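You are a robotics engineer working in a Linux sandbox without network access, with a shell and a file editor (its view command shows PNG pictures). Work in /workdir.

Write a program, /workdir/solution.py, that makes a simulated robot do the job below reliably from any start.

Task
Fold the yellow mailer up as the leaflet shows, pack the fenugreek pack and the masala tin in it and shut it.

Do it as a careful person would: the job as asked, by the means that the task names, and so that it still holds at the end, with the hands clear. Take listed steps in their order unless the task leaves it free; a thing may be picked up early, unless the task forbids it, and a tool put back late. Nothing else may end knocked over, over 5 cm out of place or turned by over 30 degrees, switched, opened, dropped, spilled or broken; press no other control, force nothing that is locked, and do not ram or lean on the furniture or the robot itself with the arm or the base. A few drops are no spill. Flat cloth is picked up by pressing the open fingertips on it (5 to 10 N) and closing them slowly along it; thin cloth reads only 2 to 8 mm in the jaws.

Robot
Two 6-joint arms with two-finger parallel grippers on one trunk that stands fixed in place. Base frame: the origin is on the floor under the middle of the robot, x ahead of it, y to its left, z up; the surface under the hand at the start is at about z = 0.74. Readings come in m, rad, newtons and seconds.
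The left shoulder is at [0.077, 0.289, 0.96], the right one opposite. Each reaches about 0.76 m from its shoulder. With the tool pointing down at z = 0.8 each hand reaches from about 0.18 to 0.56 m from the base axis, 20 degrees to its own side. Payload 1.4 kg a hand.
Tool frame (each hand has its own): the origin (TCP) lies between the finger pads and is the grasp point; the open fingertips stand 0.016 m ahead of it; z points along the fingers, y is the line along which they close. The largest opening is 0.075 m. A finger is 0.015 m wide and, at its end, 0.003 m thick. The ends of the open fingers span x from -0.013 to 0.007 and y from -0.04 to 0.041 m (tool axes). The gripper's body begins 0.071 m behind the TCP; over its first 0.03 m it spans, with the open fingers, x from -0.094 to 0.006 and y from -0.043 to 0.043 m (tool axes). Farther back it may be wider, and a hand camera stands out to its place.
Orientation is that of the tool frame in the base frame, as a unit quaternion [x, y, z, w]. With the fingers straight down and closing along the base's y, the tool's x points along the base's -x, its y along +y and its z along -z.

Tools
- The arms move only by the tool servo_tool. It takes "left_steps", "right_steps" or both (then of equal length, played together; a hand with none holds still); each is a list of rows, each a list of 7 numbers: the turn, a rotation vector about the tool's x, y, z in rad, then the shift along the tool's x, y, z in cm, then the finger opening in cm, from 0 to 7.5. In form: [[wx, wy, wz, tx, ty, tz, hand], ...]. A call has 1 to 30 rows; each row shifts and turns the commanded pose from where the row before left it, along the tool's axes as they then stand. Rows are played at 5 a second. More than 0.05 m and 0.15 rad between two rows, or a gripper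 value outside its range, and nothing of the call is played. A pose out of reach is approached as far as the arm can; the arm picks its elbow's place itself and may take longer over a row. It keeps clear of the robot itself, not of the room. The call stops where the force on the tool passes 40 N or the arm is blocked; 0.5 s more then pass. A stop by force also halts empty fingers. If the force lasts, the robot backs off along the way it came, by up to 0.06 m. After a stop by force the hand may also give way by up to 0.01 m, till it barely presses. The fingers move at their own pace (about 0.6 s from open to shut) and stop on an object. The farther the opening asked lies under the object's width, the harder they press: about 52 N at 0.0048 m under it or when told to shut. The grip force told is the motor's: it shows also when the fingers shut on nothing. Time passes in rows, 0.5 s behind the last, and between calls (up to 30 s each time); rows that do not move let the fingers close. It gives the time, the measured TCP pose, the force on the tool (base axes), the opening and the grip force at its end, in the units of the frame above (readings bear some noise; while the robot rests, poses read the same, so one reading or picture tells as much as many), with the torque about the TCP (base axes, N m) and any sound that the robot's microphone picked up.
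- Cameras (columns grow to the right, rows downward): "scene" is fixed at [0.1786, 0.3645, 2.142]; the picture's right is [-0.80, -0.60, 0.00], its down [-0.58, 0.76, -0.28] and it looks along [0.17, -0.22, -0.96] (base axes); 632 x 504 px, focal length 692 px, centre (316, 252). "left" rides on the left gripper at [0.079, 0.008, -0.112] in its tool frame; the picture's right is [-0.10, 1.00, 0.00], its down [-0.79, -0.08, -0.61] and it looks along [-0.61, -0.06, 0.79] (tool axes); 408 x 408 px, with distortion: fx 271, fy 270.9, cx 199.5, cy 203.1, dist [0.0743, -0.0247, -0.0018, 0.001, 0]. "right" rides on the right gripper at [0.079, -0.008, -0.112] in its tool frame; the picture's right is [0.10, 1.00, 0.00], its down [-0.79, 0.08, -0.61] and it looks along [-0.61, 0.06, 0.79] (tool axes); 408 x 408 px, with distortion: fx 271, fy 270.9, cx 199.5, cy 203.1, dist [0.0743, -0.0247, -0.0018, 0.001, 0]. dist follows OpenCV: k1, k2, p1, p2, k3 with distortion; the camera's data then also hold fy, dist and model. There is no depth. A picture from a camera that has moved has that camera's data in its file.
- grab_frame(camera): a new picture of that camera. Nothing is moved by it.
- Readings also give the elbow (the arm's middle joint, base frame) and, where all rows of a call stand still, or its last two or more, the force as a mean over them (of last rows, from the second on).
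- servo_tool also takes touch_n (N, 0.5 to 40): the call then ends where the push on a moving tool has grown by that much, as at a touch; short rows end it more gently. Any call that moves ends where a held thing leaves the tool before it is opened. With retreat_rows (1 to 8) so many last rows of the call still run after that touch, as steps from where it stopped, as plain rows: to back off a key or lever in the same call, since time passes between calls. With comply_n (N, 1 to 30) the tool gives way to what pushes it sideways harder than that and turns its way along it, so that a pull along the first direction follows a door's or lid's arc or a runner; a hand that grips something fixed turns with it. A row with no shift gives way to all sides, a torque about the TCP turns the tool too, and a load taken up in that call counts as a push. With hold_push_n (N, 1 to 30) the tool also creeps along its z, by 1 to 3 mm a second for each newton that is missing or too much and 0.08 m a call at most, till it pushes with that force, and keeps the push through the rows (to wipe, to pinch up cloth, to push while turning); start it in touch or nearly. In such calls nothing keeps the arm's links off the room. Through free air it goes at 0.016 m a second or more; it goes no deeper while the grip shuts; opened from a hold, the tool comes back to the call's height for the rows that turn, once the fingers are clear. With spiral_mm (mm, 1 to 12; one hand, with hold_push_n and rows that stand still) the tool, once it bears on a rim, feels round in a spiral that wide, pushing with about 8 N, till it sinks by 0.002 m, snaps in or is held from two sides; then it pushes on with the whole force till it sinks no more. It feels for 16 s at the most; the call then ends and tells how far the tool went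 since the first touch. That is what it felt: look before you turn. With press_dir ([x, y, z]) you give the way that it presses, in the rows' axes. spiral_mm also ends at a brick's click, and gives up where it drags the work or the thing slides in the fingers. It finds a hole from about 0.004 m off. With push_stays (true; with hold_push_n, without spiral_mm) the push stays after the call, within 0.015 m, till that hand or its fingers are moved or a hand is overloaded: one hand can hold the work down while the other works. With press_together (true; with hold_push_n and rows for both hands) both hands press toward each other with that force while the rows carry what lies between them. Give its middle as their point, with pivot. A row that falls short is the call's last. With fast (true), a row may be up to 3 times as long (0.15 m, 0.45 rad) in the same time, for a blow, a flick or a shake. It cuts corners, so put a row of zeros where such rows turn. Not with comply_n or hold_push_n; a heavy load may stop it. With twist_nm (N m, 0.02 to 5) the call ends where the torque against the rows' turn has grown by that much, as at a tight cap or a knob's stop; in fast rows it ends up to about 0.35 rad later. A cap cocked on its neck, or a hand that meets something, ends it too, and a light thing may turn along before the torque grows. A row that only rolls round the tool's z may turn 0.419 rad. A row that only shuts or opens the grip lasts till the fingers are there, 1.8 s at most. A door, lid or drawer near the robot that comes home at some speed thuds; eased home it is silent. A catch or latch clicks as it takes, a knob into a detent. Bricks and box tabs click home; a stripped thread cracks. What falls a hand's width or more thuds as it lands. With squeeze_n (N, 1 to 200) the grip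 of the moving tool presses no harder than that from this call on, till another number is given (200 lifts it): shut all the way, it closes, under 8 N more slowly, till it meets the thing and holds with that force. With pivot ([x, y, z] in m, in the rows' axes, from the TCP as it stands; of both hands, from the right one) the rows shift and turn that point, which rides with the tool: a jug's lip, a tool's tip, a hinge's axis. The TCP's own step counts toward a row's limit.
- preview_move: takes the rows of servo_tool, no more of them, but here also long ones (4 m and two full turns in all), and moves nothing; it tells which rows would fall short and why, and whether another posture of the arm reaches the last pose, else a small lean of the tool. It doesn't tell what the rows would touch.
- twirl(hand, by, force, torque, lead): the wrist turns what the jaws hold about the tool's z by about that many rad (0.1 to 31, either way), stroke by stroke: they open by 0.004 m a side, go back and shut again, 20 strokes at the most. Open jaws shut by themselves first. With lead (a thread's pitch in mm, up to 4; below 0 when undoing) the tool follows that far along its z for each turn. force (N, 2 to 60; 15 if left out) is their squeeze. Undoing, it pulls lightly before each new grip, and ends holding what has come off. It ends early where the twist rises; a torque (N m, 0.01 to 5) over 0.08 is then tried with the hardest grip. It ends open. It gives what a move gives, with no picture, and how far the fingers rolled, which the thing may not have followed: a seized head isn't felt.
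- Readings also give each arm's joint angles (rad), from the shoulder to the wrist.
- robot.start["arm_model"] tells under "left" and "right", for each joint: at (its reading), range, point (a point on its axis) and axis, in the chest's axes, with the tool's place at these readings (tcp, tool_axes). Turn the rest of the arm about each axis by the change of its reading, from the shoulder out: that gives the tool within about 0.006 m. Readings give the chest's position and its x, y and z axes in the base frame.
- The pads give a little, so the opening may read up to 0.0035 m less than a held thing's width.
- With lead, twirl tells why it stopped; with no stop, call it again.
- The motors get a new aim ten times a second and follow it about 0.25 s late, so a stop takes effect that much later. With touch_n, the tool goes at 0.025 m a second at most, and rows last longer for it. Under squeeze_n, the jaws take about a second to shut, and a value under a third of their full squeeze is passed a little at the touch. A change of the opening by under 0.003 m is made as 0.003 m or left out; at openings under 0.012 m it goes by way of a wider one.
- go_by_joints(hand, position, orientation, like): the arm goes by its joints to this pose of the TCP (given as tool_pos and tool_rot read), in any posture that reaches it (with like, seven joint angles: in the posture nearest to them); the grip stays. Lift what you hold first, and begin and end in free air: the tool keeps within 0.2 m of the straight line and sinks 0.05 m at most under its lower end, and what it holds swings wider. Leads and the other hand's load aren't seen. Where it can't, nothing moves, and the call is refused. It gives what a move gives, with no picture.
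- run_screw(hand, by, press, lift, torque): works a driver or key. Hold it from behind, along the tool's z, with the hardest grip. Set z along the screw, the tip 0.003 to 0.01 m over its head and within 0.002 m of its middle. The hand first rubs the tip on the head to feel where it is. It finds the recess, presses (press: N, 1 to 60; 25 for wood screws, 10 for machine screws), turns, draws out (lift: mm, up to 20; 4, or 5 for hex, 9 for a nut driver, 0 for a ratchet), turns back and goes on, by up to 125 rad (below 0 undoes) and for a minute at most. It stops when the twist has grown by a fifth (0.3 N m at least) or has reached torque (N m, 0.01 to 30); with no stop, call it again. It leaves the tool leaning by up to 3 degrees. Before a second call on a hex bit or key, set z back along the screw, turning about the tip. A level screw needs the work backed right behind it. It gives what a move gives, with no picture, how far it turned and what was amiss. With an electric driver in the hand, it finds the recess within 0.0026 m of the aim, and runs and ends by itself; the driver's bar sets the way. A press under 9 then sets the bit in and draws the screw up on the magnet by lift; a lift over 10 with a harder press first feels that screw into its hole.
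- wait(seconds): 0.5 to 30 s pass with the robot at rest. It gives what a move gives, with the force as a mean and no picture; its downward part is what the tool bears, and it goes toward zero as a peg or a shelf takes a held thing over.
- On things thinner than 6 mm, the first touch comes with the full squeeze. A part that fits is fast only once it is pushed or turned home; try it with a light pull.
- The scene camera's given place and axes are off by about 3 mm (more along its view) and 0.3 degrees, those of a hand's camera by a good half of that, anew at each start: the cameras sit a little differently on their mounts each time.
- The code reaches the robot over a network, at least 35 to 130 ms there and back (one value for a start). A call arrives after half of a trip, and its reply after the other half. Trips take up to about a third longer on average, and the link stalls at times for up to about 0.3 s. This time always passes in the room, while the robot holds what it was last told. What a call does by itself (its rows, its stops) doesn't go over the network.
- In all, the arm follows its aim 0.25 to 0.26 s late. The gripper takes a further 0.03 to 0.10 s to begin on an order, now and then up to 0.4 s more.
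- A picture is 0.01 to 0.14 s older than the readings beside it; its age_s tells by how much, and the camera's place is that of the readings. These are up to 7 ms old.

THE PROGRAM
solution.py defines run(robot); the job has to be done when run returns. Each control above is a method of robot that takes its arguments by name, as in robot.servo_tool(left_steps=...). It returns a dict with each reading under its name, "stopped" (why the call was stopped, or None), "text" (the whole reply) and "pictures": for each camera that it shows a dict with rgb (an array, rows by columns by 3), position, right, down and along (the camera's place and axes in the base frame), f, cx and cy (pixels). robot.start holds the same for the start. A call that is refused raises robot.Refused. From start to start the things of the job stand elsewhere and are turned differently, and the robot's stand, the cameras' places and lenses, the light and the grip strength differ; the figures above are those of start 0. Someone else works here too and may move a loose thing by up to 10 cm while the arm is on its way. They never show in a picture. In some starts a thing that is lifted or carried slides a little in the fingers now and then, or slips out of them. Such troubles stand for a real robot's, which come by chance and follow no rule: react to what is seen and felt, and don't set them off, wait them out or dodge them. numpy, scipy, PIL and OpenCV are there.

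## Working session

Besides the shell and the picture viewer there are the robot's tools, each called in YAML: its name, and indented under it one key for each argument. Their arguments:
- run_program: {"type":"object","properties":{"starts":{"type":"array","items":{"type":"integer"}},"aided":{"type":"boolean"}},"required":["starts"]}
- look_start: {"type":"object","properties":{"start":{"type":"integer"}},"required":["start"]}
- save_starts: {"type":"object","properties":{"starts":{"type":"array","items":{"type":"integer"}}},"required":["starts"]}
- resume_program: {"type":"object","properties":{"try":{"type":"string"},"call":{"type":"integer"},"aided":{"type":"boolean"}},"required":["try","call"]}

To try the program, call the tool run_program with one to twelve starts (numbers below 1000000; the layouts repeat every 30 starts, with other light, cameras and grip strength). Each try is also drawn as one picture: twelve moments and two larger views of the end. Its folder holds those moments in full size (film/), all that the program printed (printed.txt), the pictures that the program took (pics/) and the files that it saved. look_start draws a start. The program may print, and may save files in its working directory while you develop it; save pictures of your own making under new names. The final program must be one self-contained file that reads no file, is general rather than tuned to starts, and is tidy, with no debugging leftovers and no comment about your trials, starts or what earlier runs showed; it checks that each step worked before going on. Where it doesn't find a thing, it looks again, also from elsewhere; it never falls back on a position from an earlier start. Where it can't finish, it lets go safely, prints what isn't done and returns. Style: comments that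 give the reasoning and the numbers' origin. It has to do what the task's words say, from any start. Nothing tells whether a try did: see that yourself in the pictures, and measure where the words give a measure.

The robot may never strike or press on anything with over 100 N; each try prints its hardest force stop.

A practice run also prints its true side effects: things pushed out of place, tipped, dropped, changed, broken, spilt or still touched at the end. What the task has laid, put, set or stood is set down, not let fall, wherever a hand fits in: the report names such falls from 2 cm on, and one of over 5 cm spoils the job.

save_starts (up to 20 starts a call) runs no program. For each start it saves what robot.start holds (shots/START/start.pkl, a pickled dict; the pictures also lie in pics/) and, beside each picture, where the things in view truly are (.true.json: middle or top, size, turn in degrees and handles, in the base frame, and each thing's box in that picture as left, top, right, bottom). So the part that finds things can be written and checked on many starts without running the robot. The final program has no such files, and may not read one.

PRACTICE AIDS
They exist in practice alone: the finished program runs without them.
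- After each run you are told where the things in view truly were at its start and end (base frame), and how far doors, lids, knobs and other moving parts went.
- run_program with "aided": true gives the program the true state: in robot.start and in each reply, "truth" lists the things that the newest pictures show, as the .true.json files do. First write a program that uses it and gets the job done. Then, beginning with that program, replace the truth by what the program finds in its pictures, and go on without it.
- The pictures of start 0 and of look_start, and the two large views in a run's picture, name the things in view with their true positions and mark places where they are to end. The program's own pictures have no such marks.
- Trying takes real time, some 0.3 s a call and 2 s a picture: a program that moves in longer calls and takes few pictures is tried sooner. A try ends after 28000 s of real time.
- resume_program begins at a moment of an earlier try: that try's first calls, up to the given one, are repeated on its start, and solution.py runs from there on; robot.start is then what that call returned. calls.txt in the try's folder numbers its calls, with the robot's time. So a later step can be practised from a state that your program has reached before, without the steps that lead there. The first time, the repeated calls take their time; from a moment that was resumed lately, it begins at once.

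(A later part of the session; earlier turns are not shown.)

View /workdir/v/a.png

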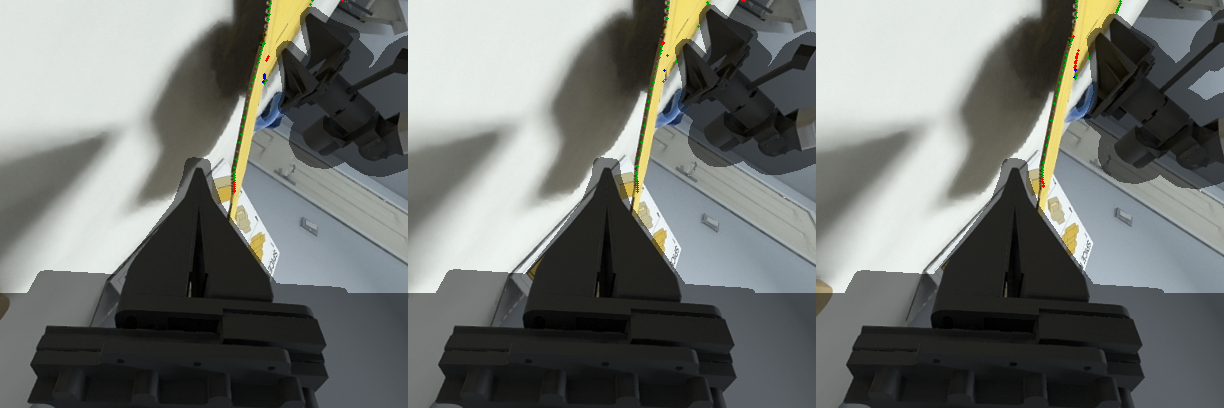

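```bash
cd /workdir; wc -l src/* dev/*; cat src/e_job.py
```

```text
    300 src/a_geometry.py
    393 src/b_ways.py
    293 src/c_motion.py
    409 src/d_sight.py
    134 src/d_watch.py
    669 src/e_job.py
      0 dev/__pycache__
     39 dev/base0.py
     10 dev/brief.py
     19 dev/cal.py
     96 dev/card.py
    116 dev/d_aid.py
     18 dev/dry.py
     26 dev/e1.py
      9 dev/e2.py
     20 dev/e3.py
      6 dev/ed.py
     12 dev/f1.py
     43 dev/feas.py
     29 dev/fita.py
     30 dev/fitc.py
     24 dev/fitc2.py
     13 dev/fitc3.py
     14 dev/fitk.py
    140 dev/geo.py
     36 dev/kin0.py
     39 dev/lab.py
     14 dev/lay.py
     22 dev/maps.py
     19 dev/ov.py
     28 dev/prim.py
     67 dev/rig1.py
     93 dev/rig2.py
    110 dev/rig3.py
    159 dev/rig4.py
    170 dev/rig5.py
     23 dev/sets.py
     23 dev/show.py
      6 dev/t.py
     11 dev/top.py
     59 dev/vis0.py
     56 dev/vtest.py
     10 dev/x.py
     27 dev/x_main.py
     63 dev/x_roll.py
      6 dev/z_run.py
   3903 total
# ---------------------------------------------------------------- the job
SIDEWAYS = [(s * a, b) for s in (-1, 1) for a in (35, 45, 55, 65, 75) for b in (-20, -10, 0, 10, 20, 30)]
FLOOR_SPOTS = [(u, v, 0) for u in (-80, -40, 0, 40, 80) for v in (-30, 0, 25)]
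WALL_SPOTS = [(s * u, v, (u - 165) / 100) for s in (-1, 1) for u in (165, 177, 190) for v in (-18, -8, 4)]
PLACES = np.array([(x, y, yaw) for x in (*range(270, 320, 10), *range(320, 490, 20)) for y in range(-80, 410, 40) for yaw in range(-135, -50, 10)], float)
LID_SPOTS = [(side + ' wing', (s * 122, 200), (s * 106, 200)) for side, s in SIGN.items()] + [('flap', (u, 265)) for u in (-68, 68)]
GENTLE = 9
HOME = np.array([400, 190, -113])


PERCHES = lattice((100, -520, 960), (460, 680, 1140), 60)


def aimed(eyes, target, roll):
    """Tool poses that put the camera at these places and the target into the free upper half of its picture."""
    along = unit(target - eyes)
    level = unit(np.cross(Z, along))
    axes = np.stack([np.cross(level, along), level, along], -1) @ spin(Z, np.radians(roll)) @ spin(Y, np.radians(17))
    return frame(axes, eyes) @ shift((-79, 0, 112))


def sprung(angle):
    """Where a crease comes to rest that has been held at this angle for a few seconds."""
    return 0.66 * angle - 14


class Job(Sight):
    def __init__(self, robot):
        super().__init__(robot)
        self.used = []

    def perch(self, hand, boxes, far=400, watch=None, shun=None):
        """Send a hand to wait beside the box, with its camera on it, out of the scene camera's way and clear of the
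        postures that the other arm is to take."""
        points = np.vstack([moved(box, cloud(self.angles)[::20]) for box in boxes])
        target, watch = moved(boxes[-1], (0, 45, 20)), points if watch is None else watch
        poses = np.vstack([aimed(PERCHES, target, roll) for roll in (-40, 0, 40, 140, 180, 220)])
        q, margin = hand.roughly(poses)
        good = (margin > 0.15) & (trunk_gap(poses) > 25)
        poses, q = poses[good], q[good]
        hull, links = moved(poses, HULL), bones(forward(hand.side, q)[1])
        near = cKDTree(points).query(hull[:, ::3])[0].min(-1)
        arm = np.concatenate([links[:, 3:], moved(poses, BLOCKS.mean(1)), poses[:, None, :3, 3]], 1) - self.eye
        aside = np.sqrt(np.maximum((arm ** 2).sum(-1)[..., None] - (arm @ unit(watch - self.eye).T) ** 2, 0)).min(1)
        sight = moved(poses, (79, 0, -112)) - target
        cost = 12 * (aside < 65).mean(1) + abs(np.linalg.norm(sight, axis=1) - far) / 80 + abs(unit(sight)[:, 2] - 0.62) * 4 \
            + np.maximum(150 - near, 0) / 25 + joint_distance(q, hand.goal) / 600 \
            + np.maximum((poses[:, 1, 3] - target[1]) * SIGN[hand.side] + 100, 0) / 10 \
            + 99 * ((self.ground.above(hull).min(-1) < 30) | (hull[..., 2].min(-1) < TABLE + 60) | (links[..., 1].min(-1) < -560))
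        best = np.argsort(cost)[:300]
        others = [self.hands[other(hand.side)].q, *([] if shun is None else shun)]
        gap = np.min([arms_gap(hand.side, q[best], one) for one in others], 0)
        best = best[(cost[best] + np.maximum(70 - gap, 0) / 5).argmin()]
        if joint_distance(q[best], hand.goal) > 30:
            self.travel(hand, poses[best], 75)

    def review(self):
        """Both hands aside, the one that lies on top first, and a look with all three cameras; from other distances if
        the pictures make no sense."""
        for far, least in ((400, 0.6), (520, 0.5), (330, 0.4), (450, 0.25)):
            for hand in sorted(self.hands.values(), key=lambda hand: -hand.pose()[2, 3]):
                self.perch(hand, [self.box], far)
            if self.survey(least):
                return
        raise Trouble('the box is not to be made out')

    def stand_clear(self, far):
        """Both arms out of the scene camera's view of the whole table."""
        for hand in sorted(self.hands.values(), key=lambda hand: -abs(hand.pose()[1, 3])):
            self.perch(hand, [self.box], far, flat(lattice((230, -420), (700, 520), 60)) + TABLE * Z)

    def get_bearings(self):
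        """Find the blank and what stands around it: roughly at first, then with both arms far out of the picture."""
        self.eye = camera_pose(self.robot.start['pictures']['scene'])[:3, 3]
        for far in (None, 560, 440, 660):
            if far:
                self.stand_clear(far)
            view = self.view('scene')
            score, place = find_blank(view)
            items = [spot for match, spot in (find_item(view, name) for name in ITEMS) if match > SURE]
            self.box = lying(*place)
            self.ground = Ground(view, self.box, items)
            if far and score > 0.5 and items:
                break
        if score < 0.3:
            raise Trouble('the mailer is nowhere to be seen')
        # The leaflet's drawings have the card's colour.
        blank = Fit([view], place, {})
        self.clutter = cv2.dilate(np.uint8(view.card > 0) & (1 - cv2.dilate(blank.silhouette(0, blank.panels()), disc(8))), disc(1))
        self.review()

    def plan(self, work, hold=None, drags=2):
        """Choose hand and ways.  Where the box lies badly for all of them, it is first drawn to a better place.
        A step that keeps failing turns more and more to other ways than those that it has used."""
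        for pose in self.used[:-1]:
            work.merit -= 0.4 * (np.linalg.norm(moved(work.poses[:, -1], HULL) - moved(pose, HULL), axis=-1).mean(1) < 50)
        for attempt in range(drags + 1):
            best = choose(self.hands, self.box, self.ground, work, hold)
            if attempt == drags or (best and best[0] > work.merit.max() + (hold.merit.max() - 1.3 if hold else 0) + 0.5):
                break
            haul = None
            with suppress(Trouble):
                haul = self.better_place(work, hold, best[0] + 0.45 if best else -9)
            if haul is None:
                break
            self.drag(*haul)
        if best is None:
            raise Trouble('no way to get at it')
        note('plan %.2f %s room %.0f' % (best[0], best[1], work.room[best[2]]), hold and self.tell(hold.poses[best[3], 0]), self.tell(work.poses[best[2], 1]))
        _, side, i, j = best
        self.used.append(work.poses[i, -1])
        first, poses = (other(side), hold.poses[j]) if hold else (side, work.poses[i])
        idle, q = self.hands[other(first)], self.hands[first].roughly(self.box @ poses)[0]
        if arms_gap(first, q, idle.q).min() < (35 if hold else 50):
            self.perch(idle, [self.box], shun=q)
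        return self.hands[side], i, j

    def better_place(self, work, hold, least):
        """(goal, hand, ways, index) of a haul to where the ways score better, or towards there; or None."""
        start, held = place_of(self.box), {**self.angles, FRONT: max(self.angle(FRONT), 80)}
        for gripped in (False,) if self.angle(FRONT) < 36 else (True, False):
            ways = pinch_ways(FRONT, [self.angles, held], held) if gripped else \
                hold_ways([self.angles] * 2, [(u, 95 * (self.angle('floor') > 8), abs(u) / 250) for u in (-50, 0, 50)])
            here = {side: ways.ranked(hand, self.box, self.ground, 0.08, 999) for side, hand in self.hands.items()}
            if any(here.values()):
                break
        # A fingertip pressed on the floor cannot turn the blank.
        places = PLACES if gripped else np.unique(PLACES * (1, 1, 0) + start * Z, axis=0)
        places = places[self.ground.bears(lying(*places.T), self.angles)]
        toll = sum(np.linalg.norm((places - to) * (1, 1, 3), axis=1) for to in (start, HOME)) / 500
        hopes = np.array([[work.hope(hand, lying(*place), self.ground) for place in places] for hand in self.hands.values()]) - toll
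        likely = [i for i in dict.fromkeys(np.argsort(-hopes).T.ravel()) if hopes[:, i].max() > -9]
        best, worth = None, -9
        for count, i in enumerate(likely[:30 if least > -9 else 150]):
            if best and count >= 30:
                break
            found = choose(self.hands, lying(*places[i]), self.ground, work, hold, 0.13)
            for share in (1, 0.7, 0.4) if found and found[0] > least else ():
                goal, value = start + (places[i] - start) * share, found[0] - toll[i] - 3 * (1 - share)
                if value > worth and abs(goal - start).max() > 8 and (carrier := self.carrier(ways, here, goal)):
                    best, worth = (goal, *carrier), value
        return best

    def carrier(self, ways, here, goal):
        """The best (hand, ways, index) that can draw the box from where it lies to a goal, or None."""
        found, heading = [], unit(moved(inverse(self.box), lying(*goal)[:3, 3]))
        for side, hand in self.hands.items() if self.ground.bears(lying(*goal), self.angles) else ():
            there = {i: (score, q) for score, i, q in ways.ranked(hand, lying(*goal), self.ground, 0.08, 999)}
            # A pressed finger that points the way it goes digs in.
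            found += [(score + there[i][0] - ways.press / 4 * max(ways.poses[i, 0, :3, 2] @ heading, 0), side, i)
                      for score, i, q in here[side] if i in there and abs(q - there[i][1]).max() < 2]
        return found and (self.hands[max(found)[1]], ways, max(found)[2])

    def drag(self, goal, hand, ways, i):
        """Draw the box over the table: by a wall that stands up, else by a fingertip pressed on its floor."""
        note('drag', place_of(self.box), goal)
        ends, poses = np.array([self.box, lying(*goal)]), ways.poses[i]
        pinned = len(poses) == 1
        self.perch(self.hands[other(hand.side)], ends, shun=hand.roughly(ends @ poses[-1])[0])
        self.brace(hand, ways, i, 12 if pinned else 0)
        steps = [inverse(self.box) @ lying(*p) for p in np.linspace(place_of(self.box), goal, 4)]
        force = 7 * unit(steps[-1][:3, 3]) - 12 * Z if pinned else NO_FORCE
        self.move(hand, [(step @ poses[-1], 0, force) for step in steps], step=16, swing=0.06)
        self.box = lying(*goal)
        self.unbrace(hand)
        self.review()

    def pinch(self, hand, near, held, force=NO_FORCE):
        self.move(hand, [near], step=15, hold=1)
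        self.move(hand, [(near, 16), (held, 0, force)], step=5, hold=4, squeeze_n=40)
        if hand.width < 1:
            raise Trouble('the jaws shut on nothing')

    def let_go(self, hand, pose, aside=0):
        """A wall that springs back against a finger would ride up with it, so the jaws can open more to the front."""
        pose = shift(-aside * Y) @ pose
        self.move(hand, [(pose, 26 + 1.8 * aside)] * 4 + [pose @ shift(-45 * Z)], hold=0)
        if self.rocks():
            self.withdraw(hand, pose @ shift(-45 * Z), 70 * Z)

    def brace(self, hand, ways, i, press=None):
        """Take hold of the box: one pose pins it to the table, several grip its front wall."""
        poses = self.holds[hand.side] = ways.poses[i]
        if len(poses) == 1:
            rise = max(61.5 - moved(poses[0], TIP)[1], 0) * np.tan(np.radians(min(self.angle('floor'), 50)))
            self.travel(hand, self.box @ shift((25 + rise) * Z) @ poses[0], ways.stages[0][1])
            self.loose.add('floor')
            self.move(hand, [shift(8 * Z) @ poses[0], poses[0]], step=12, hold=1)
            self.angles['floor'] *= rise == 0
            self.move(hand, [(poses[0], None, -part * (press or 16) * Z) for part in (0.3, 0.6, 1)])
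        else:
            self.travel(hand, self.box @ poses[0], 44)
            self.look(hand)
            self.loose.add(FRONT)
            self.pinch(hand, poses[1], poses[2], -(10 if press is None else press) * Z)

    def unbrace(self, hand):
        poses, pose = self.holds.pop(hand.side), self.at(hand)
        if len(poses) == 1:
            self.move(hand, [(pose, None, -8 * Z), pose, shift(20 * Z) @ pose], hold=0)
            if self.rocks():
                self.withdraw(hand, shift(20 * Z) @ pose, 60 * Z)
        else:
            self.let_go(hand, poses[2], 10)

    def engage(self, hand, down, press):
        """Press the open fingertips down and shut the jaws slowly.  Tells whether they hold the ear by two edges."""
        self.move(hand, [down, (down, None, -3 * Z)], hold=1)
        self.move(hand, [(down, None, -press * part * Z) for part in (0.5, 1)], hold=1)
        widths = np.arange(Bite.SPAN - 8, max(hand.width - 2, Bite.SPAN), 3)[::-1]
        self.move(hand, [(down, width, -press * Z) for width in widths], hold=2, squeeze_n=28)
        return hand.width > Bite.SPAN - 3.5

    def bite(self):
        tilts = {tilt: bite_ways(self.angles, tilt) for tilt in (62, 52, 42)}
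        self.plan(tilts[42])
        most = next((tilt for tilt in (62, 52) if (choose(self.hands, self.box, self.ground, tilts[tilt]) or [-9])[0] > 0.9), 42)
        hand, i, _ = self.plan(tilts[most], drags=0)
        bite = tilts[most].details[i]
        self.travel(hand, self.box @ bite.pose(0, 28), 75)
        self.loose.add(BACK)
        for tilt, press in ((-0.5, 18), (1.5, 22), (-2, 18), (0.5, 24)):
            self.look(hand)
            self.move(hand, [(bite.pose(tilt, 9), 75)], step=20)
            self.settle(hand)
            try:
                held = self.engage(hand, bite.pose(tilt), press)
            except Trouble as trouble:
                note(trouble)
                held = self.engage(hand, bite.pose(tilt), 13)
            note(' engaged', tilt, '%.1f' % hand.width)
            if held:
                with suppress(Slip):
                    self.move(hand, [(bite.pose(tilt), None, -15 * Z) for tilt in np.linspace(0, most, 7)[1:]], swing=0.045, hold=0, squeeze_n=28)
                note(' levered', most, '%.1f' % hand.width)
                if hand.width > Bite.SPAN - 5:
                    break
            # The inner finger may stick in the cut: the outer one, now on top of the card, levers it out.
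            self.move(hand, [(bite.pose(0), Bite.SPAN - 10, -6 * Z), (bite.pose(-9, 4), None, -10 * Z), bite.pose(-9, 8), (bite.pose(0, 28), 75)], hold=0)
< truncated lines 288-448 >
..., [(end, hand.width + 20)] * 4 + [end @ shift(-75 * Z)], hold=0, squeeze_n=200)
        self.expect(dict.fromkeys(roll.names, 90))
        top = upright(roll.heading, 0, roll.ahead, (SIGN[side] * 97.5, -10, 66))
        self.move(hand, [(shift(25 * Z) @ top, 0)] * 3 + [shift(15 * Z) @ top])
        self.settle(hand)
        for press in (0, 8, 14, 20, 26):
            self.move(hand, [(top, 0, -press * Z)], step=8)
        self.move(hand, [top, shift(25 * Z) @ top], hold=0)
        self.unbrace(holder)
        self.review()

    def picks(self, hand, item, size):
        """Tool poses that take an item where it lies, for each grip with five rolls, the least first; and a function
        that tells which of them the hand can get to with the box at some place."""
        poses = item @ np.array([[side_grip(size, lean, roll, flip) for roll in (0, 5, -5, 10, -10)] for lean, flip in GRIPS])
        stops, card = np.stack([poses, shift(60 * Z) @ poses], 2), cloud(self.angles)[::2]
        good = (hand.roughly(stops)[1].min(2) > 0.12) & (trunk_gap(stops).min(2) > 15) & (self.ground.above(moved(poses, CORNERS)).min(2) > 0)

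        def free(box):
            points, clear = moved(box, card), good.copy()
            points = points[np.linalg.norm((points - item[:3, 3])[:, :2], axis=1) < 220]
            clear[good] = body_gap(moved(inverse(poses[good]), points)).min(1, initial=99) > 12
            return clear

        return poses, free

    def find(self, name, foot):
        """Look for an item with every camera, and again with the arms elsewhere."""
        for far in (None, 560, 440, 660):
            if far:
                self.stand_clear(far)
            for camera in ('scene', *SIDES):
                if (item := self.spot(name, camera, foot)) is not None:
                    return item
        raise Trouble(f'the {name} is nowhere to be seen')

    def close_in(self, hand, name, item, foot, grip):
        """Bring the open hand over an item till its own camera shows it there.  Gives the pose to take it in."""
        for _ in range(4):
            poses, free = self.picks(hand, item, ITEMS[name][0])
            if not (rolls := free(self.box)[grip]).any():
                raise Trouble(f'the {name} is out of reach')
            pose = poses[grip, rolls.argmax()]
            self.travel(hand, shift(60 * Z) @ pose, 75)
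            item, before = self.spot(name, hand.side, foot), item
            if item is None:
                break
            item = item @ turn(Z, 180 * (item[:3, 0] @ before[:3, 0] < 0))
            if np.linalg.norm(item[:3, 3] - before[:3, 3]) < 25 and item[:3, 0] @ before[:3, 0] > cos(20):
                return item @ inverse(before) @ pose
        raise Trouble(f'the {name} is not where it was')

    def set_down(self, hand, pose, width):
        """Lower what the jaws hold till it rests (pose in the floor's frame), and let go."""
        self.settle(hand)
        self.move(hand, [shift(8 * Z) @ pose], step=12, hold=1, squeeze_n=GENTLE)
        self.move(hand, [pose, (pose, None, -3 * Z)], step=4, squeeze_n=GENTLE)
        hand.load = hand.load[:0]
        self.move(hand, [(pose, width + 8)] * 3 + [shift(60 * Z) @ pose], hold=0, squeeze_n=200)

    def pack(self, name, rest, attempt):
        """An item lies on the board, unless it has been dropped or pushed off it."""
        size, foot = ITEMS[name][0], (BOARD, BOARD, 0)[attempt % 3]
        work, item = place_ways(self.angles, size, rest), self.find(name, foot)
        free = {side: self.picks(hand, item, size)[1] for side, hand in self.hands.items()}
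        work.barred = lambda side, box: ~free[side](box).any(1)[work.details]
        hand, i, _ = self.plan(work)
        lean, flip = GRIPS[work.details[i]]
        pick = self.close_in(hand, name, item, foot, work.details[i])
        pose = inverse(self.box) @ pick
        self.move(hand, [shift(25 * Z) @ pose], step=20)
        self.settle(hand)
        self.move(hand, [pose], step=10)
        self.move(hand, [(pose, size[1] - 10)], hold=6, squeeze_n=GENTLE)
        note(' holds %.1f' % hand.width)
        if abs(hand.width - size[1]) > 6:
            self.move(hand, [(pose, 75)] * 3 + [shift(60 * Z) @ pose], hold=0, squeeze_n=200)
            raise Trouble(f'the {name} is not in the jaws')
        hand.load = moved(inverse(side_grip(size, lean, 0, flip)), lattice((-size[0] / 2, -size[1] / 2, 0), (size[0] / 2, size[1] / 2, size[2]), 20))
        try:
            self.move(hand, [shift(60 * Z) @ pose], step=15, squeeze_n=GENTLE)
            self.travel(hand, self.box @ work.poses[i, 0], size[1] - 10, 0.6, GENTLE)
            self.look(hand)
            self.move(hand, [work.poses[i, 0]], squeeze_n=GENTLE)
            self.set_down(hand, work.poses[i, 2], size[1])
        except Trouble:
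            if len(hand.load) and abs(hand.width - size[1]) < 6:
                self.travel(hand, shift(60 * Z) @ pick, size[1] - 10, 0.6, GENTLE)
                self.set_down(hand, inverse(self.box) @ pick, size[1])
            raise
        finally:
            hand.load = hand.load[:0]
        self.move(hand, [shift(15 * Z) @ work.poses[i, 0]])
        self.take_stock(self.view(hand.side))
        self.review()

    def work_off(self, *steps):
        """Steps are (what, due, act, tries).  The first that is due is done, till the pictures show none due.  One that
        has just failed waits for the others, which may get the box into a better place."""
        tried, used, failed = {step[0]: 0 for step in steps}, {step[0]: [] for step in steps}, set()
        while due := [step for step in steps if step[1]()]:
            left = [step for step in due if tried[step[0]] < step[3]]
            if not left:
                raise Trouble(due[0][0])
            what, _, act, _ = min(left, key=lambda step: step[0] in failed)
            note('--', what, tried[what])
            tried[what], self.used = tried[what] + 1, used[what]
            try:
                self.attempt(what, act, tried[what] - 1)
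                failed.clear()
            except Trouble as trouble:
                note('TROUBLE', trouble)
                failed.add(what)
                self.back_off()

    def attempt(self, what, act, count):
        act(count)

    def back_off(self):
        """Both hands let go and draw back along their fingers."""
        for hand in sorted(self.hands.values(), key=lambda hand: hand.side in self.holds):
            if np.linalg.norm(self.at(hand)[:2, 3]) < 290:
                pose, opening = self.at(hand), 0 if hand.width < 1 else min(75, hand.width + 20)
                with suppress(Trouble):
                    self.move(hand, [pose] * 2 + [(pose, opening)] * 3 + [pose @ shift(-45 * Z)], hold=0, squeeze_n=200)
        self.holds.clear()
        self.review()

    def tip(self, to):
        """The two halves of the blank balance each other about the back wall's crease, so a light touch lays either
        one down.  With the lid down the front wall is up in the air, where the jaws can get at it."""
        spots = [(BACK, (u, 108)) for u in (-70, 0, 70)] + [('lid', (u, 160)) for u in (-60, 60)] if to else \
            [('floor', (u, -20)) for u in (-70, 0, 70)]
        self.push([{'floor': to}], spots, None, (BACK, 'lid', 'floor'), -10)

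    def front_fold(self, to, tilt, skew):
        """(path, entry) for the front wall, from the floor tipped so far.  The jaws come in from above, askew to the
        wall, and in shutting turn it about their tips, which presses the floor some of the way down."""
        slope = tilt + self.angle(FRONT)
        steep = max(slope, min(slope + skew, 80))
        floor = np.degrees(np.arcsin(np.clip(sin(tilt) - 51 / 123 * (sin(steep) - sin(slope)), 0, 1)))
        states = [{'floor': tilt}, {'floor': 0, FRONT: 88}, {'floor': 0, FRONT: to}, {'floor': floor, FRONT: steep - floor}]
        *path, entry = [{**self.angles, **state} for state in states]
        return path, entry

    def best_fold(self):
        """(angle, skew) for folding the front wall of the tipped blank where it lies now, or None.  The card slips out of
        jaws that are more askew than its angle of friction, some 35 degrees; but steep jaws need the least room."""
        for skew in (24, 32, 40):
            for to, least in ((140, 1.2), (120, 1.2), (100, 0.9)):
                with suppress(Trouble):
                    best = choose(self.hands, self.box, self.ground, pinch_ways(FRONT, *self.front_fold(to, self.angle(BACK), skew)))
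                    if best and best[0] > least:
                        return to, skew

    def lift_front(self):
        """Close to the robot there is no room for the hand, unless the lid is raised so that the blank tips farther."""
        fold, tipped = self.best_fold(), self.angle('floor') > 8
        if not fold and self.angle(BACK) < 38:
            return self.tip(0) if tipped else self.lift_lid(85, FLOOR_SPOTS + WALL_SPOTS)
        if not tipped:
            return self.tip(self.angle(BACK))
        self.raise_front(*fold or (100, 36))

    def raise_front(self, to, skew=36):
        self.fold(FRONT, *self.front_fold(to, self.angle('floor'), skew), None, 0.5, 8)

    def lift_lid(self, to, holds):
        """The lid's own crease gives elastically under the push, by 16 degrees in the end."""
        self.push([{BACK: (self.angle(BACK) + to) / 2, 'lid': 8}, {BACK: to, 'lid': 16}], LID_SPOTS, pins(holds, 64),
                  (BACK, 'lid'), 0.45 * to, [(0, 0), (0, -20), (0, -40)], SIDEWAYS)

    def crease_back(self):
        self.push([{BACK: 150}], [(BACK, (u, 112)) for u in (-82, 82)], pins(WALL_SPOTS, 64), (BACK, 'lid', 'left back ear', 'right back ear'),
                  60, [(0, 0), (0, -20), (0, -40)], SIDEWAYS, 22)

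    def raise_walls(self):
        angle = self.angle
        self.work_off(('back wall not lifted', lambda: angle(BACK) < 15 and angle(FRONT) < 36, lambda _: self.bite(), 8),
                      ('front wall not lifted', lambda: angle(BACK) >= 15 and angle(FRONT) < 36, lambda _: self.lift_front(), 10))
        self.work_off(('front wall not up', lambda: angle(FRONT) < 74, lambda attempt: self.raise_front(140 - attempt % 3 * 5), 6),
                      ('lid in the way', lambda: angle(FRONT) < 74 and angle(BACK) < 38, lambda _: self.lift_lid(85, WALL_SPOTS), 2))
        self.work_off(('lid not lifted', lambda: angle(BACK) < 64, lambda _: self.lift_lid(136, WALL_SPOTS), 7))
        with suppress(Trouble):
            self.work_off(('back wall not up', lambda: angle(BACK) < 83, lambda _: self.crease_back(), 2))

    def fold_ears(self):
        def fold_in(side, wall, least):
            name = f'{side} {wall.split()[0]} ear'
            return f'{name} not in', lambda: self.angle(name) < least, lambda attempt: self.ear(side, wall, 142 + attempt % 3 * 5), 3

        # The side wall can push an ear the rest of the way, but less surely the more of it is left.
        with suppress(Trouble):
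            self.work_off(*(fold_in(side, wall, 74) for side in SIDES for wall in (FRONT, BACK)))
        self.work_off(*(fold_in(side, wall, 58) for side in SIDES for wall in (FRONT, BACK)))

    def lock_sides(self):
        def lift(side):
            return f'{side} wall not lifted', lambda: self.angle(side + ' outer wall') < 25, lambda _: self.raise_side(side), 4

        def lock(side):
            return f'{side} wall not locked', lambda: not self.locked(side), lambda _: self.roll(side), 6

        self.work_off(lift(RIGHT), lift(LEFT))
        self.work_off(lock(RIGHT), lock(LEFT))

    def fill(self):
        self.work_off((PACK + ' not packed', lambda: PACK not in self.packed, lambda attempt: self.pack(PACK, HALF, attempt), 6))
        self.work_off((TIN + ' not packed', lambda: TIN not in self.packed, lambda attempt: self.pack(TIN, HALF + 18, attempt), 6))

    def wing(self, side, to):
        s, name, lid = SIGN[side], side + ' wing', self.angle('lid')
        start = self.angle(name)
        changes = [{name: start + (to - start) * part, 'lid': lid + give} for part, give in ((.25, 8), (.5, 3), (.75, -4), (1, -9))]
        self.push(changes, [(name, (s * 139, 184), (s * 134, 184))], grip_ways, (), 60, [(-30 * s, -25), (-50 * s, -20), (-45 * s, -45)], more=5)

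    def bend_flap(self):
        path = [{**self.angles, **change} for change in ({}, {'flap': 50, 'lid': -12}, {'flap': 100, 'lid': -10})]
        self.fold('flap', path, path[0], grip_ways, 0.55)

    def close(self):
        angle = self.angle

        def is_open():
            return angle(BACK, 'lid') < 172

        def wing_out(side):
            return is_open() and angle(side + ' wing') < 80

        def flap_out():
            return is_open() and (angle('flap') < 35 or angle('lid') > 9)

        def fold_in(side):
            return f'{side} wing not folded', lambda: wing_out(side), lambda attempt: self.wing(side, min(157 + 3 * attempt, 163)), 5

        for _ in range(4):
            self.work_off(fold_in(RIGHT), fold_in(LEFT))
            with suppress(Trouble):
                self.work_off(('flap not bent', flap_out, lambda _: self.bend_flap(), 2))
            with suppress(Trouble):
                return self.work_off(('lid not shut', is_open, lambda _: self.shut(), 1))
        raise Trouble('lid not shut')

    def shut(self):
        """Jaws astride the ridge squeeze the flap past the right angle and keep it so, till its end is inside the
        front wall.  Springing back against that wall, it holds the lid shut."""
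        lid, flap, level = self.angle('lid'), self.angle('flap'), 180 - self.angle(BACK)
        keys = [(lid, flap, -44 * cos(flap) - 8, 12, 44, 8), (lid, max(flap, 90), 0, 8, 44, 0), (lid, max(flap, 112), 20, 2, 45, 0),
                (lid, 139, 37, 0, 46, 0), (45, 139, 37, 0, 46, 0), (70, 136, 36, 0, 44, 0), (76, 104, 30, 0, 20, 0),
                (83, 95, 26, 0, 6, 12), (level, 90, 24, 0, -3, 18)]
        work = astride_ways(keys, self.angles)
        hand, i, _ = self.plan(work)
        way = work.details[i]
        self.travel(hand, self.box @ work.poses[i, 0], way.at(0)[1])
        self.look(hand)
        self.loose |= {'lid', 'flap', 'left wing', 'right wing'}
        self.move(hand, [way.at(0)[:2]], step=15)
        self.settle(hand)
        self.insist(hand, way, 0, 3, 12, squeeze_n=30)
        for key in np.arange(3, 8, 0.5):
            with suppress(Slip):
                self.move(hand, [(*way.at(key + more)[:2], -min(key + more - 3, 1) * 2 * Z) for more in (0.125, 0.25, 0.375, 0.5)], step=10, hold=0, squeeze_n=30)
        end = way.at(8)[0]
        for press in (8, 14, 20):
            self.move(hand, [(end, None, -press * Z)], hold=4)
        self.wait(5)
        self.move(hand, [end, shift(15 * Z) @ end], step=4)
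        self.move(hand, [shift(110 * Z) @ end], step=15)
        self.expect({'lid': level, 'flap': 89})
        self.review()wc: dev/__pycache__: Is a directory
```

```bash
cd /workdir; cat src/c_motion.py
```

```text
# ---------------------------------------------------------------- moving the arms
FRICTION = np.array([7, 21, 16, 12, 15, 14]) / 1000
SWEEP = np.array([350, 350, 300, 200, 170, 90])
NO_FORCE = np.zeros(3)


def joint_distance(a, b):
    return np.linalg.norm((a - b) * SWEEP, axis=-1)


class Hand:
    """One arm.  goal: the joint angles it should rest at; aim: those it is told, which lie beyond the goal by the
    joints' friction and by the give that makes the wanted force."""

    def __init__(self, side, reading):
        self.side, self.opening = side, reading[side + '_gripper_width'] * 1000
        self.fault, self.doubt = np.zeros(9), np.diag(np.square([1.2, 1.2, 1.2, 2.5, 2.5, 2.5, 6, 6, 1.5]))
        self.twist, self.offset = np.eye(3), np.zeros(3)
        self.seat, self.seats, self.load, self.sighted = np.zeros(3), [], np.zeros((0, 3)), False
        self.read(reading)
        self.restart()

    def read(self, reading):
        self.q = joints_of(self.side, reading)
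        self.width = reading[self.side + '_gripper_width'] * 1000
        self.force = np.array(reading[self.side + '_ft_force'])
        self.read_pose = frame(Rotation.from_quat(reading[self.side + '_tool_rot']).as_matrix(),
                               np.array(reading[self.side + '_tool_pos']) * 1000)

    def restart(self):
        self.aim, self.goal, self.give = self.q, self.q, np.zeros(6)

    def placed(self, q):
        """Where the tool and the links truly are at these readings."""
        pose, points = forward(self.side, q + np.radians(self.fault[:6]))
        return frame(self.twist @ pose[..., :3, :3], pose[..., :3, 3] + self.fault[6:] + self.offset), points + self.fault[6:]

    def pose(self):
        return self.placed(self.q)[0]

    def roughly(self, pose):
        q = backward(self.side, shift(-self.fault[6:]) @ pose)[0] - np.radians(self.fault[:6])
        return q, np.minimum(q - LOW, HIGH - q).min(-1)

    def joints_for(self, pose):
        return self.roughly(frame(self.twist.T @ pose[:3, :3], pose[:3, 3] - self.offset))

    def effects(self):
        """How the tool turns (degrees) and shifts (mm) with each fault."""
        axes, anchors = hinges(self.side, self.q)
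        return np.block([[axes.T, np.zeros((3, 3))], [np.radians(np.cross(axes, self.pose()[:3, 3] - anchors)).T, np.eye(3)]])

    def spread(self):
        return self.effects() @ self.doubt @ self.effects().T + np.diag(np.square([0.5] * 3 + [2] * 3))

    def learn(self, error, left):
        """A picture has shown the tool off by this error, but for the covariance left.  What the faults can explain
        of it holds everywhere; the rest holds around here."""
        pose, spread, self.sighted = self.pose(), self.spread(), True
        gain = self.doubt @ self.effects().T @ np.linalg.inv(spread)
        self.fault = self.fault + gain @ error
        self.doubt = self.doubt - gain @ (spread - left) @ gain.T + np.diag(np.square([0.04] * 6 + [0.2] * 3))
        now = self.pose()
        self.twist = from_rotvec(np.radians(error[:3])) @ pose[:3, :3] @ now[:3, :3].T @ self.twist
        self.offset = self.offset + pose[:3, 3] + error[3:] - now[:3, 3]

    def track(self, stops, point, step, swing):
        """(joints, opening, give) row by row; the tool's point goes straight from stop to stop."""
        pose, opening, give, out = self.placed(self.goal)[0], self.opening, self.give, []
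        for target, wanted, force in stops:
            wanted = opening if wanted is None else wanted
            a, b = moved(pose, point), moved(target, point)
            rotvec = to_rotvec(pose[:3, :3].T @ target[:3, :3])
            low = moved(target, finger_points(wanted))[:, 2].min() < TABLE + 15
            count = int(np.ceil(max(np.linalg.norm(b - a) / step, np.linalg.norm(rotvec) / swing,
                                    low * (a - b)[2] / 8, 1)))
            for part in np.arange(1, count + 1) / count:
                q, margin = self.joints_for(frame(pose[:3, :3] @ from_rotvec(rotvec * part), a + (b - a) * part)
                                            @ shift(-np.asarray(point)))
                if margin < -0.02:
                    raise Trouble(f'the {self.side} arm does not reach there')
                share = min(1, 14 / (softness(self.side, q) * np.linalg.norm(force) + 1e-6))
                out.append((q, opening + (wanted - opening) * part,
                            give * (1 - part) + levers(self.side, q, point) @ force * share / STIFFNESS * part))
            pose, opening, give = target, wanted, out[-1][2]
        return out

    def rows(self, track):
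        """A joint that moves is led by its friction; the lead builds up within the first few mrad."""
        rows = []
        for q, opening, give in track:
            lead = self.aim - self.goal - self.give
            lead = np.clip(lead + 8 * (q + give - self.goal - self.give),
                           np.minimum(lead, -FRICTION), np.maximum(lead, FRICTION))
            self.goal, self.give, self.opening = q, give, opening
            rows += self.rows_to(q + give + lead)
        return rows

    def rows_to(self, aim):
        aim = np.clip(aim, LOW + 0.004, HIGH - 0.004)
        start, end = forward(self.side, self.aim)[0], forward(self.side, aim)[0]
        rotvec, way = to_rotvec(start[:3, :3].T @ end[:3, :3]), end[:3, 3] - start[:3, 3]
        count = int(np.ceil(max(np.linalg.norm(way) / 49, np.linalg.norm(rotvec) / 0.148, 1)))
        self.aim = aim
        return [[*map(float, rotvec / count), *map(float, way @ start[:3, :3] @ from_rotvec(rotvec * i / count) / count / 10),
                 float(np.clip(self.opening / 10, 0, 7.5))] for i in range(count)]


class Rig:
    """Both arms, and what is known of the things around them."""

    def __init__(self, robot):
        self.robot = robot
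        self.hands = {side: Hand(side, robot.start) for side in SIDES}
        self.box, self.angles, self.loose = np.eye(4), dict.fromkeys(NAMES, 0), set()
        self.ground, self.eye, self.holds, self.clicks = None, None, {}, 0
        self.random = np.random.default_rng(0)

    def heard(self, reply):
        self.clicks += reply['text'].count('click')
        for hand in self.hands.values():
            hand.read(reply)

    def play(self, hand, rows, hold=2, **options):
        rows = rows + [[0.] * 6 + [float(np.clip(hand.opening / 10, 0, 7.5))]] * hold
        for i in range(0, len(rows), 30):
            try:
                reply = self.robot.servo_tool(**{hand.side + '_steps': rows[i:i + 30]}, **options)
            except self.robot.Refused as refusal:
                self.start_afresh(hand)
                hand.restart()
                raise Trouble(f'the {hand.side} arm refused: {refusal}') from refusal
            self.heard(reply)
            if reply['stopped'] or 'out of reach' in reply['text']:
                if reply['stopped']:
                    self.resume(self.hands[other(hand.side)])
                else:
                    self.start_afresh(hand)
                hand.restart()
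                why = reply['stopped'] or 'out of reach'
                raise (Slip if 'left the tool' in why else Trouble)(f'the {hand.side} arm was stopped: {why}')

    def resume(self, hand):
        """A stop makes the robot drop its aim for the resting arm too."""
        aim, hand.aim = hand.aim, hand.q
        if hand.side in self.holds:
            self.heard(self.robot.servo_tool(**{hand.side + '_steps': hand.rows_to(aim)}))
        else:
            hand.restart()

    def start_afresh(self, hand):
        """After a row has fallen short, only a move to a given pose tells where the arm is being sent."""
        try:
            self.heard(self.robot.go_by_joints(
                hand=hand.side, position=list(hand.read_pose[:3, 3] / 1000 + 0.004 * Z),
                orientation=list(Rotation.from_matrix(hand.read_pose[:3, :3]).as_quat())))
        except self.robot.Refused:
            pass

    def move(self, hand, stops, point=TIP, step=30, swing=0.09, hold=2, **options):
        """stops: poses in the floor's frame, or (pose, opening), or (pose, opening, force in the floor's axes)."""
        stops = [(*stop, NO_FORCE)[:3] if isinstance(stop, tuple) else (stop, None, NO_FORCE) for stop in stops]
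        stops = [(self.box @ pose, opening, self.box[:3, :3] @ force) for pose, opening, force in stops]
        self.play(hand, hand.rows(hand.track(stops, point, step, swing)), hold, **options)

    def wait(self, seconds):
        for part in np.diff(np.linspace(0, seconds, int(np.ceil(seconds / 30)) + 1)):
            self.heard(self.robot.wait(seconds=float(part)))

    def at(self, hand):
        return inverse(self.box) @ hand.pose()

    def settle(self, hand, within=1.5, point=TIP):
        """Take up what the joints lack of their goal; one that has to turn back first crosses its friction."""
        way = np.sign(hand.aim - hand.goal - hand.give)
        for _ in range(4):
            lack = hand.goal - hand.q
            if np.linalg.norm(lack @ levers(hand.side, hand.q, point)) * 1000 < within:
                return
            lack *= abs(lack) > 0.0012
            back = (lack != 0) & (np.sign(lack) != way)
            way = np.where(lack != 0, np.sign(lack), way)
            self.play(hand, hand.rows_to(hand.aim + lack + back * way * FRICTION * 1.1), 1)

    def shortfall(self, hand):
        """The further force (floor's axes) that it would take to bring the fingertips to their goal."""
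        arms = levers(hand.side, hand.q, TIP)
        return np.linalg.solve(arms.T @ (arms / STIFFNESS[:, None]), (hand.goal - hand.q) @ arms) @ self.box[:3, :3]

    def insist(self, hand, way, first, last, most, **options):
        """Follow a way from one of its keys to another, half a key at a time, each time adding most of the force that
        was lacking.  That force turns with the card that is pushed."""
        push = NO_FORCE
        for step in np.arange(first, last, 0.5):
            stops = [way.at(step + more) for more in (0.125, 0.25, 0.375, 0.5)]
            with suppress(Slip):
                self.move(hand, [(pose, opening, axes @ push) for pose, opening, axes, _ in stops], step=12, hold=0, **options)
            push = push + 0.6 * self.shortfall(hand) @ stops[-1][2]
            push *= most / max(np.linalg.norm(push), most)

    def rocks(self):
        """With the back wall only a little bent, the blank may rock onto its lid or its floor whenever it is let go."""
        return bool(self.loose) and 8 < self.angles['back wall'] < 45

    def withdraw(self, hand, pose, way):
        """As far from a pose along a way (floor's axes) as the arm goes."""
        ends = shift(np.outer(np.linspace(0, 1, 9), way)) @ pose
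        free = (hand.roughly(self.box @ ends)[1] > 0.03) & (trunk_gap(self.box @ ends) > 3)
        self.move(hand, [ends[max(np.argmin(np.r_[True, free[1:], False]) - 1, 0)]], hold=0)

    def room(self, hand, q, things, openings):
        """Clearance (mm) of an arm in these postures from things (a tree of points), table, trunk and the other arm."""
        pose, points = hand.placed(q)
        local = moved(inverse(pose), things.data).astype(np.float32)
        hull = moved(pose, np.vstack([CORNERS, finger_points(openings.max()), hand.load]))
        lowest = np.minimum(hull[..., 2] - TABLE, self.ground.above(hull)).min(-1)
        links, load = things.query(bones(points)[:, 6:])[0].min(-1), things.query(moved(pose, hand.load))[0].min(-1, initial=99)
        return np.minimum.reduce([np.minimum(body_gap(local), finger_gap(local, openings[:, None])).min(-1), lowest, load - 5,
                                  links - LINK, trunk_gap(pose) + 5, np.minimum(q - LOW, HIGH - q).min(-1) * 300,
                                  arms_gap(hand.side, q, self.hands[other(hand.side)].q)])

    def route(self, hand, end, opening):
        """Straight legs in joint space to a posture.  Trees of legs grow from both ends till they meet, first toward
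        postures that back off from the ends, then at random.  The room asked for grows from what there is at the
        ends to 20 mm, or to less where no such way turns up."""
        tilts = (0, self.angles['back wall']) if self.rocks() else (self.angles['floor'],)
        things = moved(self.box, np.vstack([cloud({**self.angles, 'floor': tilt}) for tilt in tilts]))
        things = cKDTree(np.vstack([things[things[:, 2] > TABLE + 4], (0, 0, 0)]))
        ends = np.array([hand.goal, end])
        least = np.r_[[self.room(hand, q[None], things, np.array([width]))[0] for q, width in zip(ends, (hand.opening, opening))]]

        def advance(a, b, wanted):
            """The free postures on the leg from a to b, and whether they are all of it."""
            q = np.linspace(a, b, int(joint_distance(a, b) / 20) + 2)[1:]
            far = joint_distance(q[:, None], ends)
            asked = np.minimum(wanted, (np.minimum(least * wanted / 28, least - 4) + wanted / 200 * far).min(-1))
            widths = np.interp(far[:, 0] / (far.sum(1) + 1e-6), (0.3, 0.7), (hand.opening, opening))
            for first in range(0, len(q), 8):
                some = slice(first, first + 8)
                tight = self.room(hand, q[some], things, widths[some]) < asked[some]
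                if tight.any():
                    return list(q[:max(first + tight.argmax() - 1, 0)]), False
            return list(q), True

        def grow(tree, target, wanted):
            way = min(tree, key=lambda way: joint_distance(way[-1], target))
            more, there = advance(way[-1], target, wanted)
            tree += [way + more] * bool(more)
            return way + more, there

        def shortened(way, wanted):
            legs, at = [], 0
            while at < len(way) - 1:
                at = next((i for i in range(len(way) - 1, at + 1, -2) if advance(way[at], way[i], wanted)[1]), at + 1)
                legs.append(way[at])
            return legs

        poses, trees = forward(hand.side, ends)[0], [[[q]] for q in ends]
        vias = backward(hand.side, np.concatenate([poses] + [backed for far in (50, 110) for backed in
                                                             (poses @ shift(-far * Z), shift(far * Z) @ poses)]))[0]
        for i in range(1200):
            wanted, side = (20, 12, 7, 7)[i // 300], i % 2
            via = vias[i] if i < len(vias) else ends[0] + (end - ends[0]) * self.random.random() + self.random.normal(0, 60 + i % 300, 6) / SWEEP
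            way = grow(trees[side], via, wanted)[0]
            rest, there = grow(trees[1 - side], way[-1], wanted)
            if there:
                return shortened((way + rest[-2::-1])[::1 - 2 * side], wanted)
        raise Trouble(f'no free way for the {hand.side} arm')

    def travel(self, hand, pose, opening, pace=1.0, squeeze=200, tries=2):
        """Through free air to a pose in the base frame; the jaws change midway."""
        hand.twist, hand.offset = np.eye(3), np.zeros(3)
        end, margin = hand.joints_for(pose)
        if margin < 0:
            raise Trouble(f'the {hand.side} arm does not reach there')
        track, start = [], hand.goal
        for via in self.route(hand, end, opening):
            poses = forward(hand.side, np.linspace(start, via, 9))[0]
            count = max(np.linalg.norm(np.diff(poses[:, :3, 3], axis=0), axis=1).sum() / 42,
                        np.linalg.norm(np.diff(poses[:, :3, :3], axis=0), axis=(1, 2)).sum() / 0.18) / pace
            track += [*np.linspace(start, via, int(count) + 2)[1:], via]
            start = via
        widths = np.interp(np.linspace(0, 1, len(track)), (0.3, 0.7), (hand.opening, opening))
        try:
            self.play(hand, hand.rows([(q, w, np.zeros(6)) for q, w in zip(track, widths)]), 1, squeeze_n=squeeze)
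        except Trouble as trouble:
            if not tries or 'out of reach' not in str(trouble):
                raise
            self.travel(hand, pose, opening, pace / 2, squeeze, tries - 1)
        if tries and joint_distance(hand.q, hand.goal) > 30:
            note('desync', joint_distance(hand.q, hand.goal))
            hand.restart()
            self.travel(hand, pose, opening, pace, squeeze, tries - 1)
```

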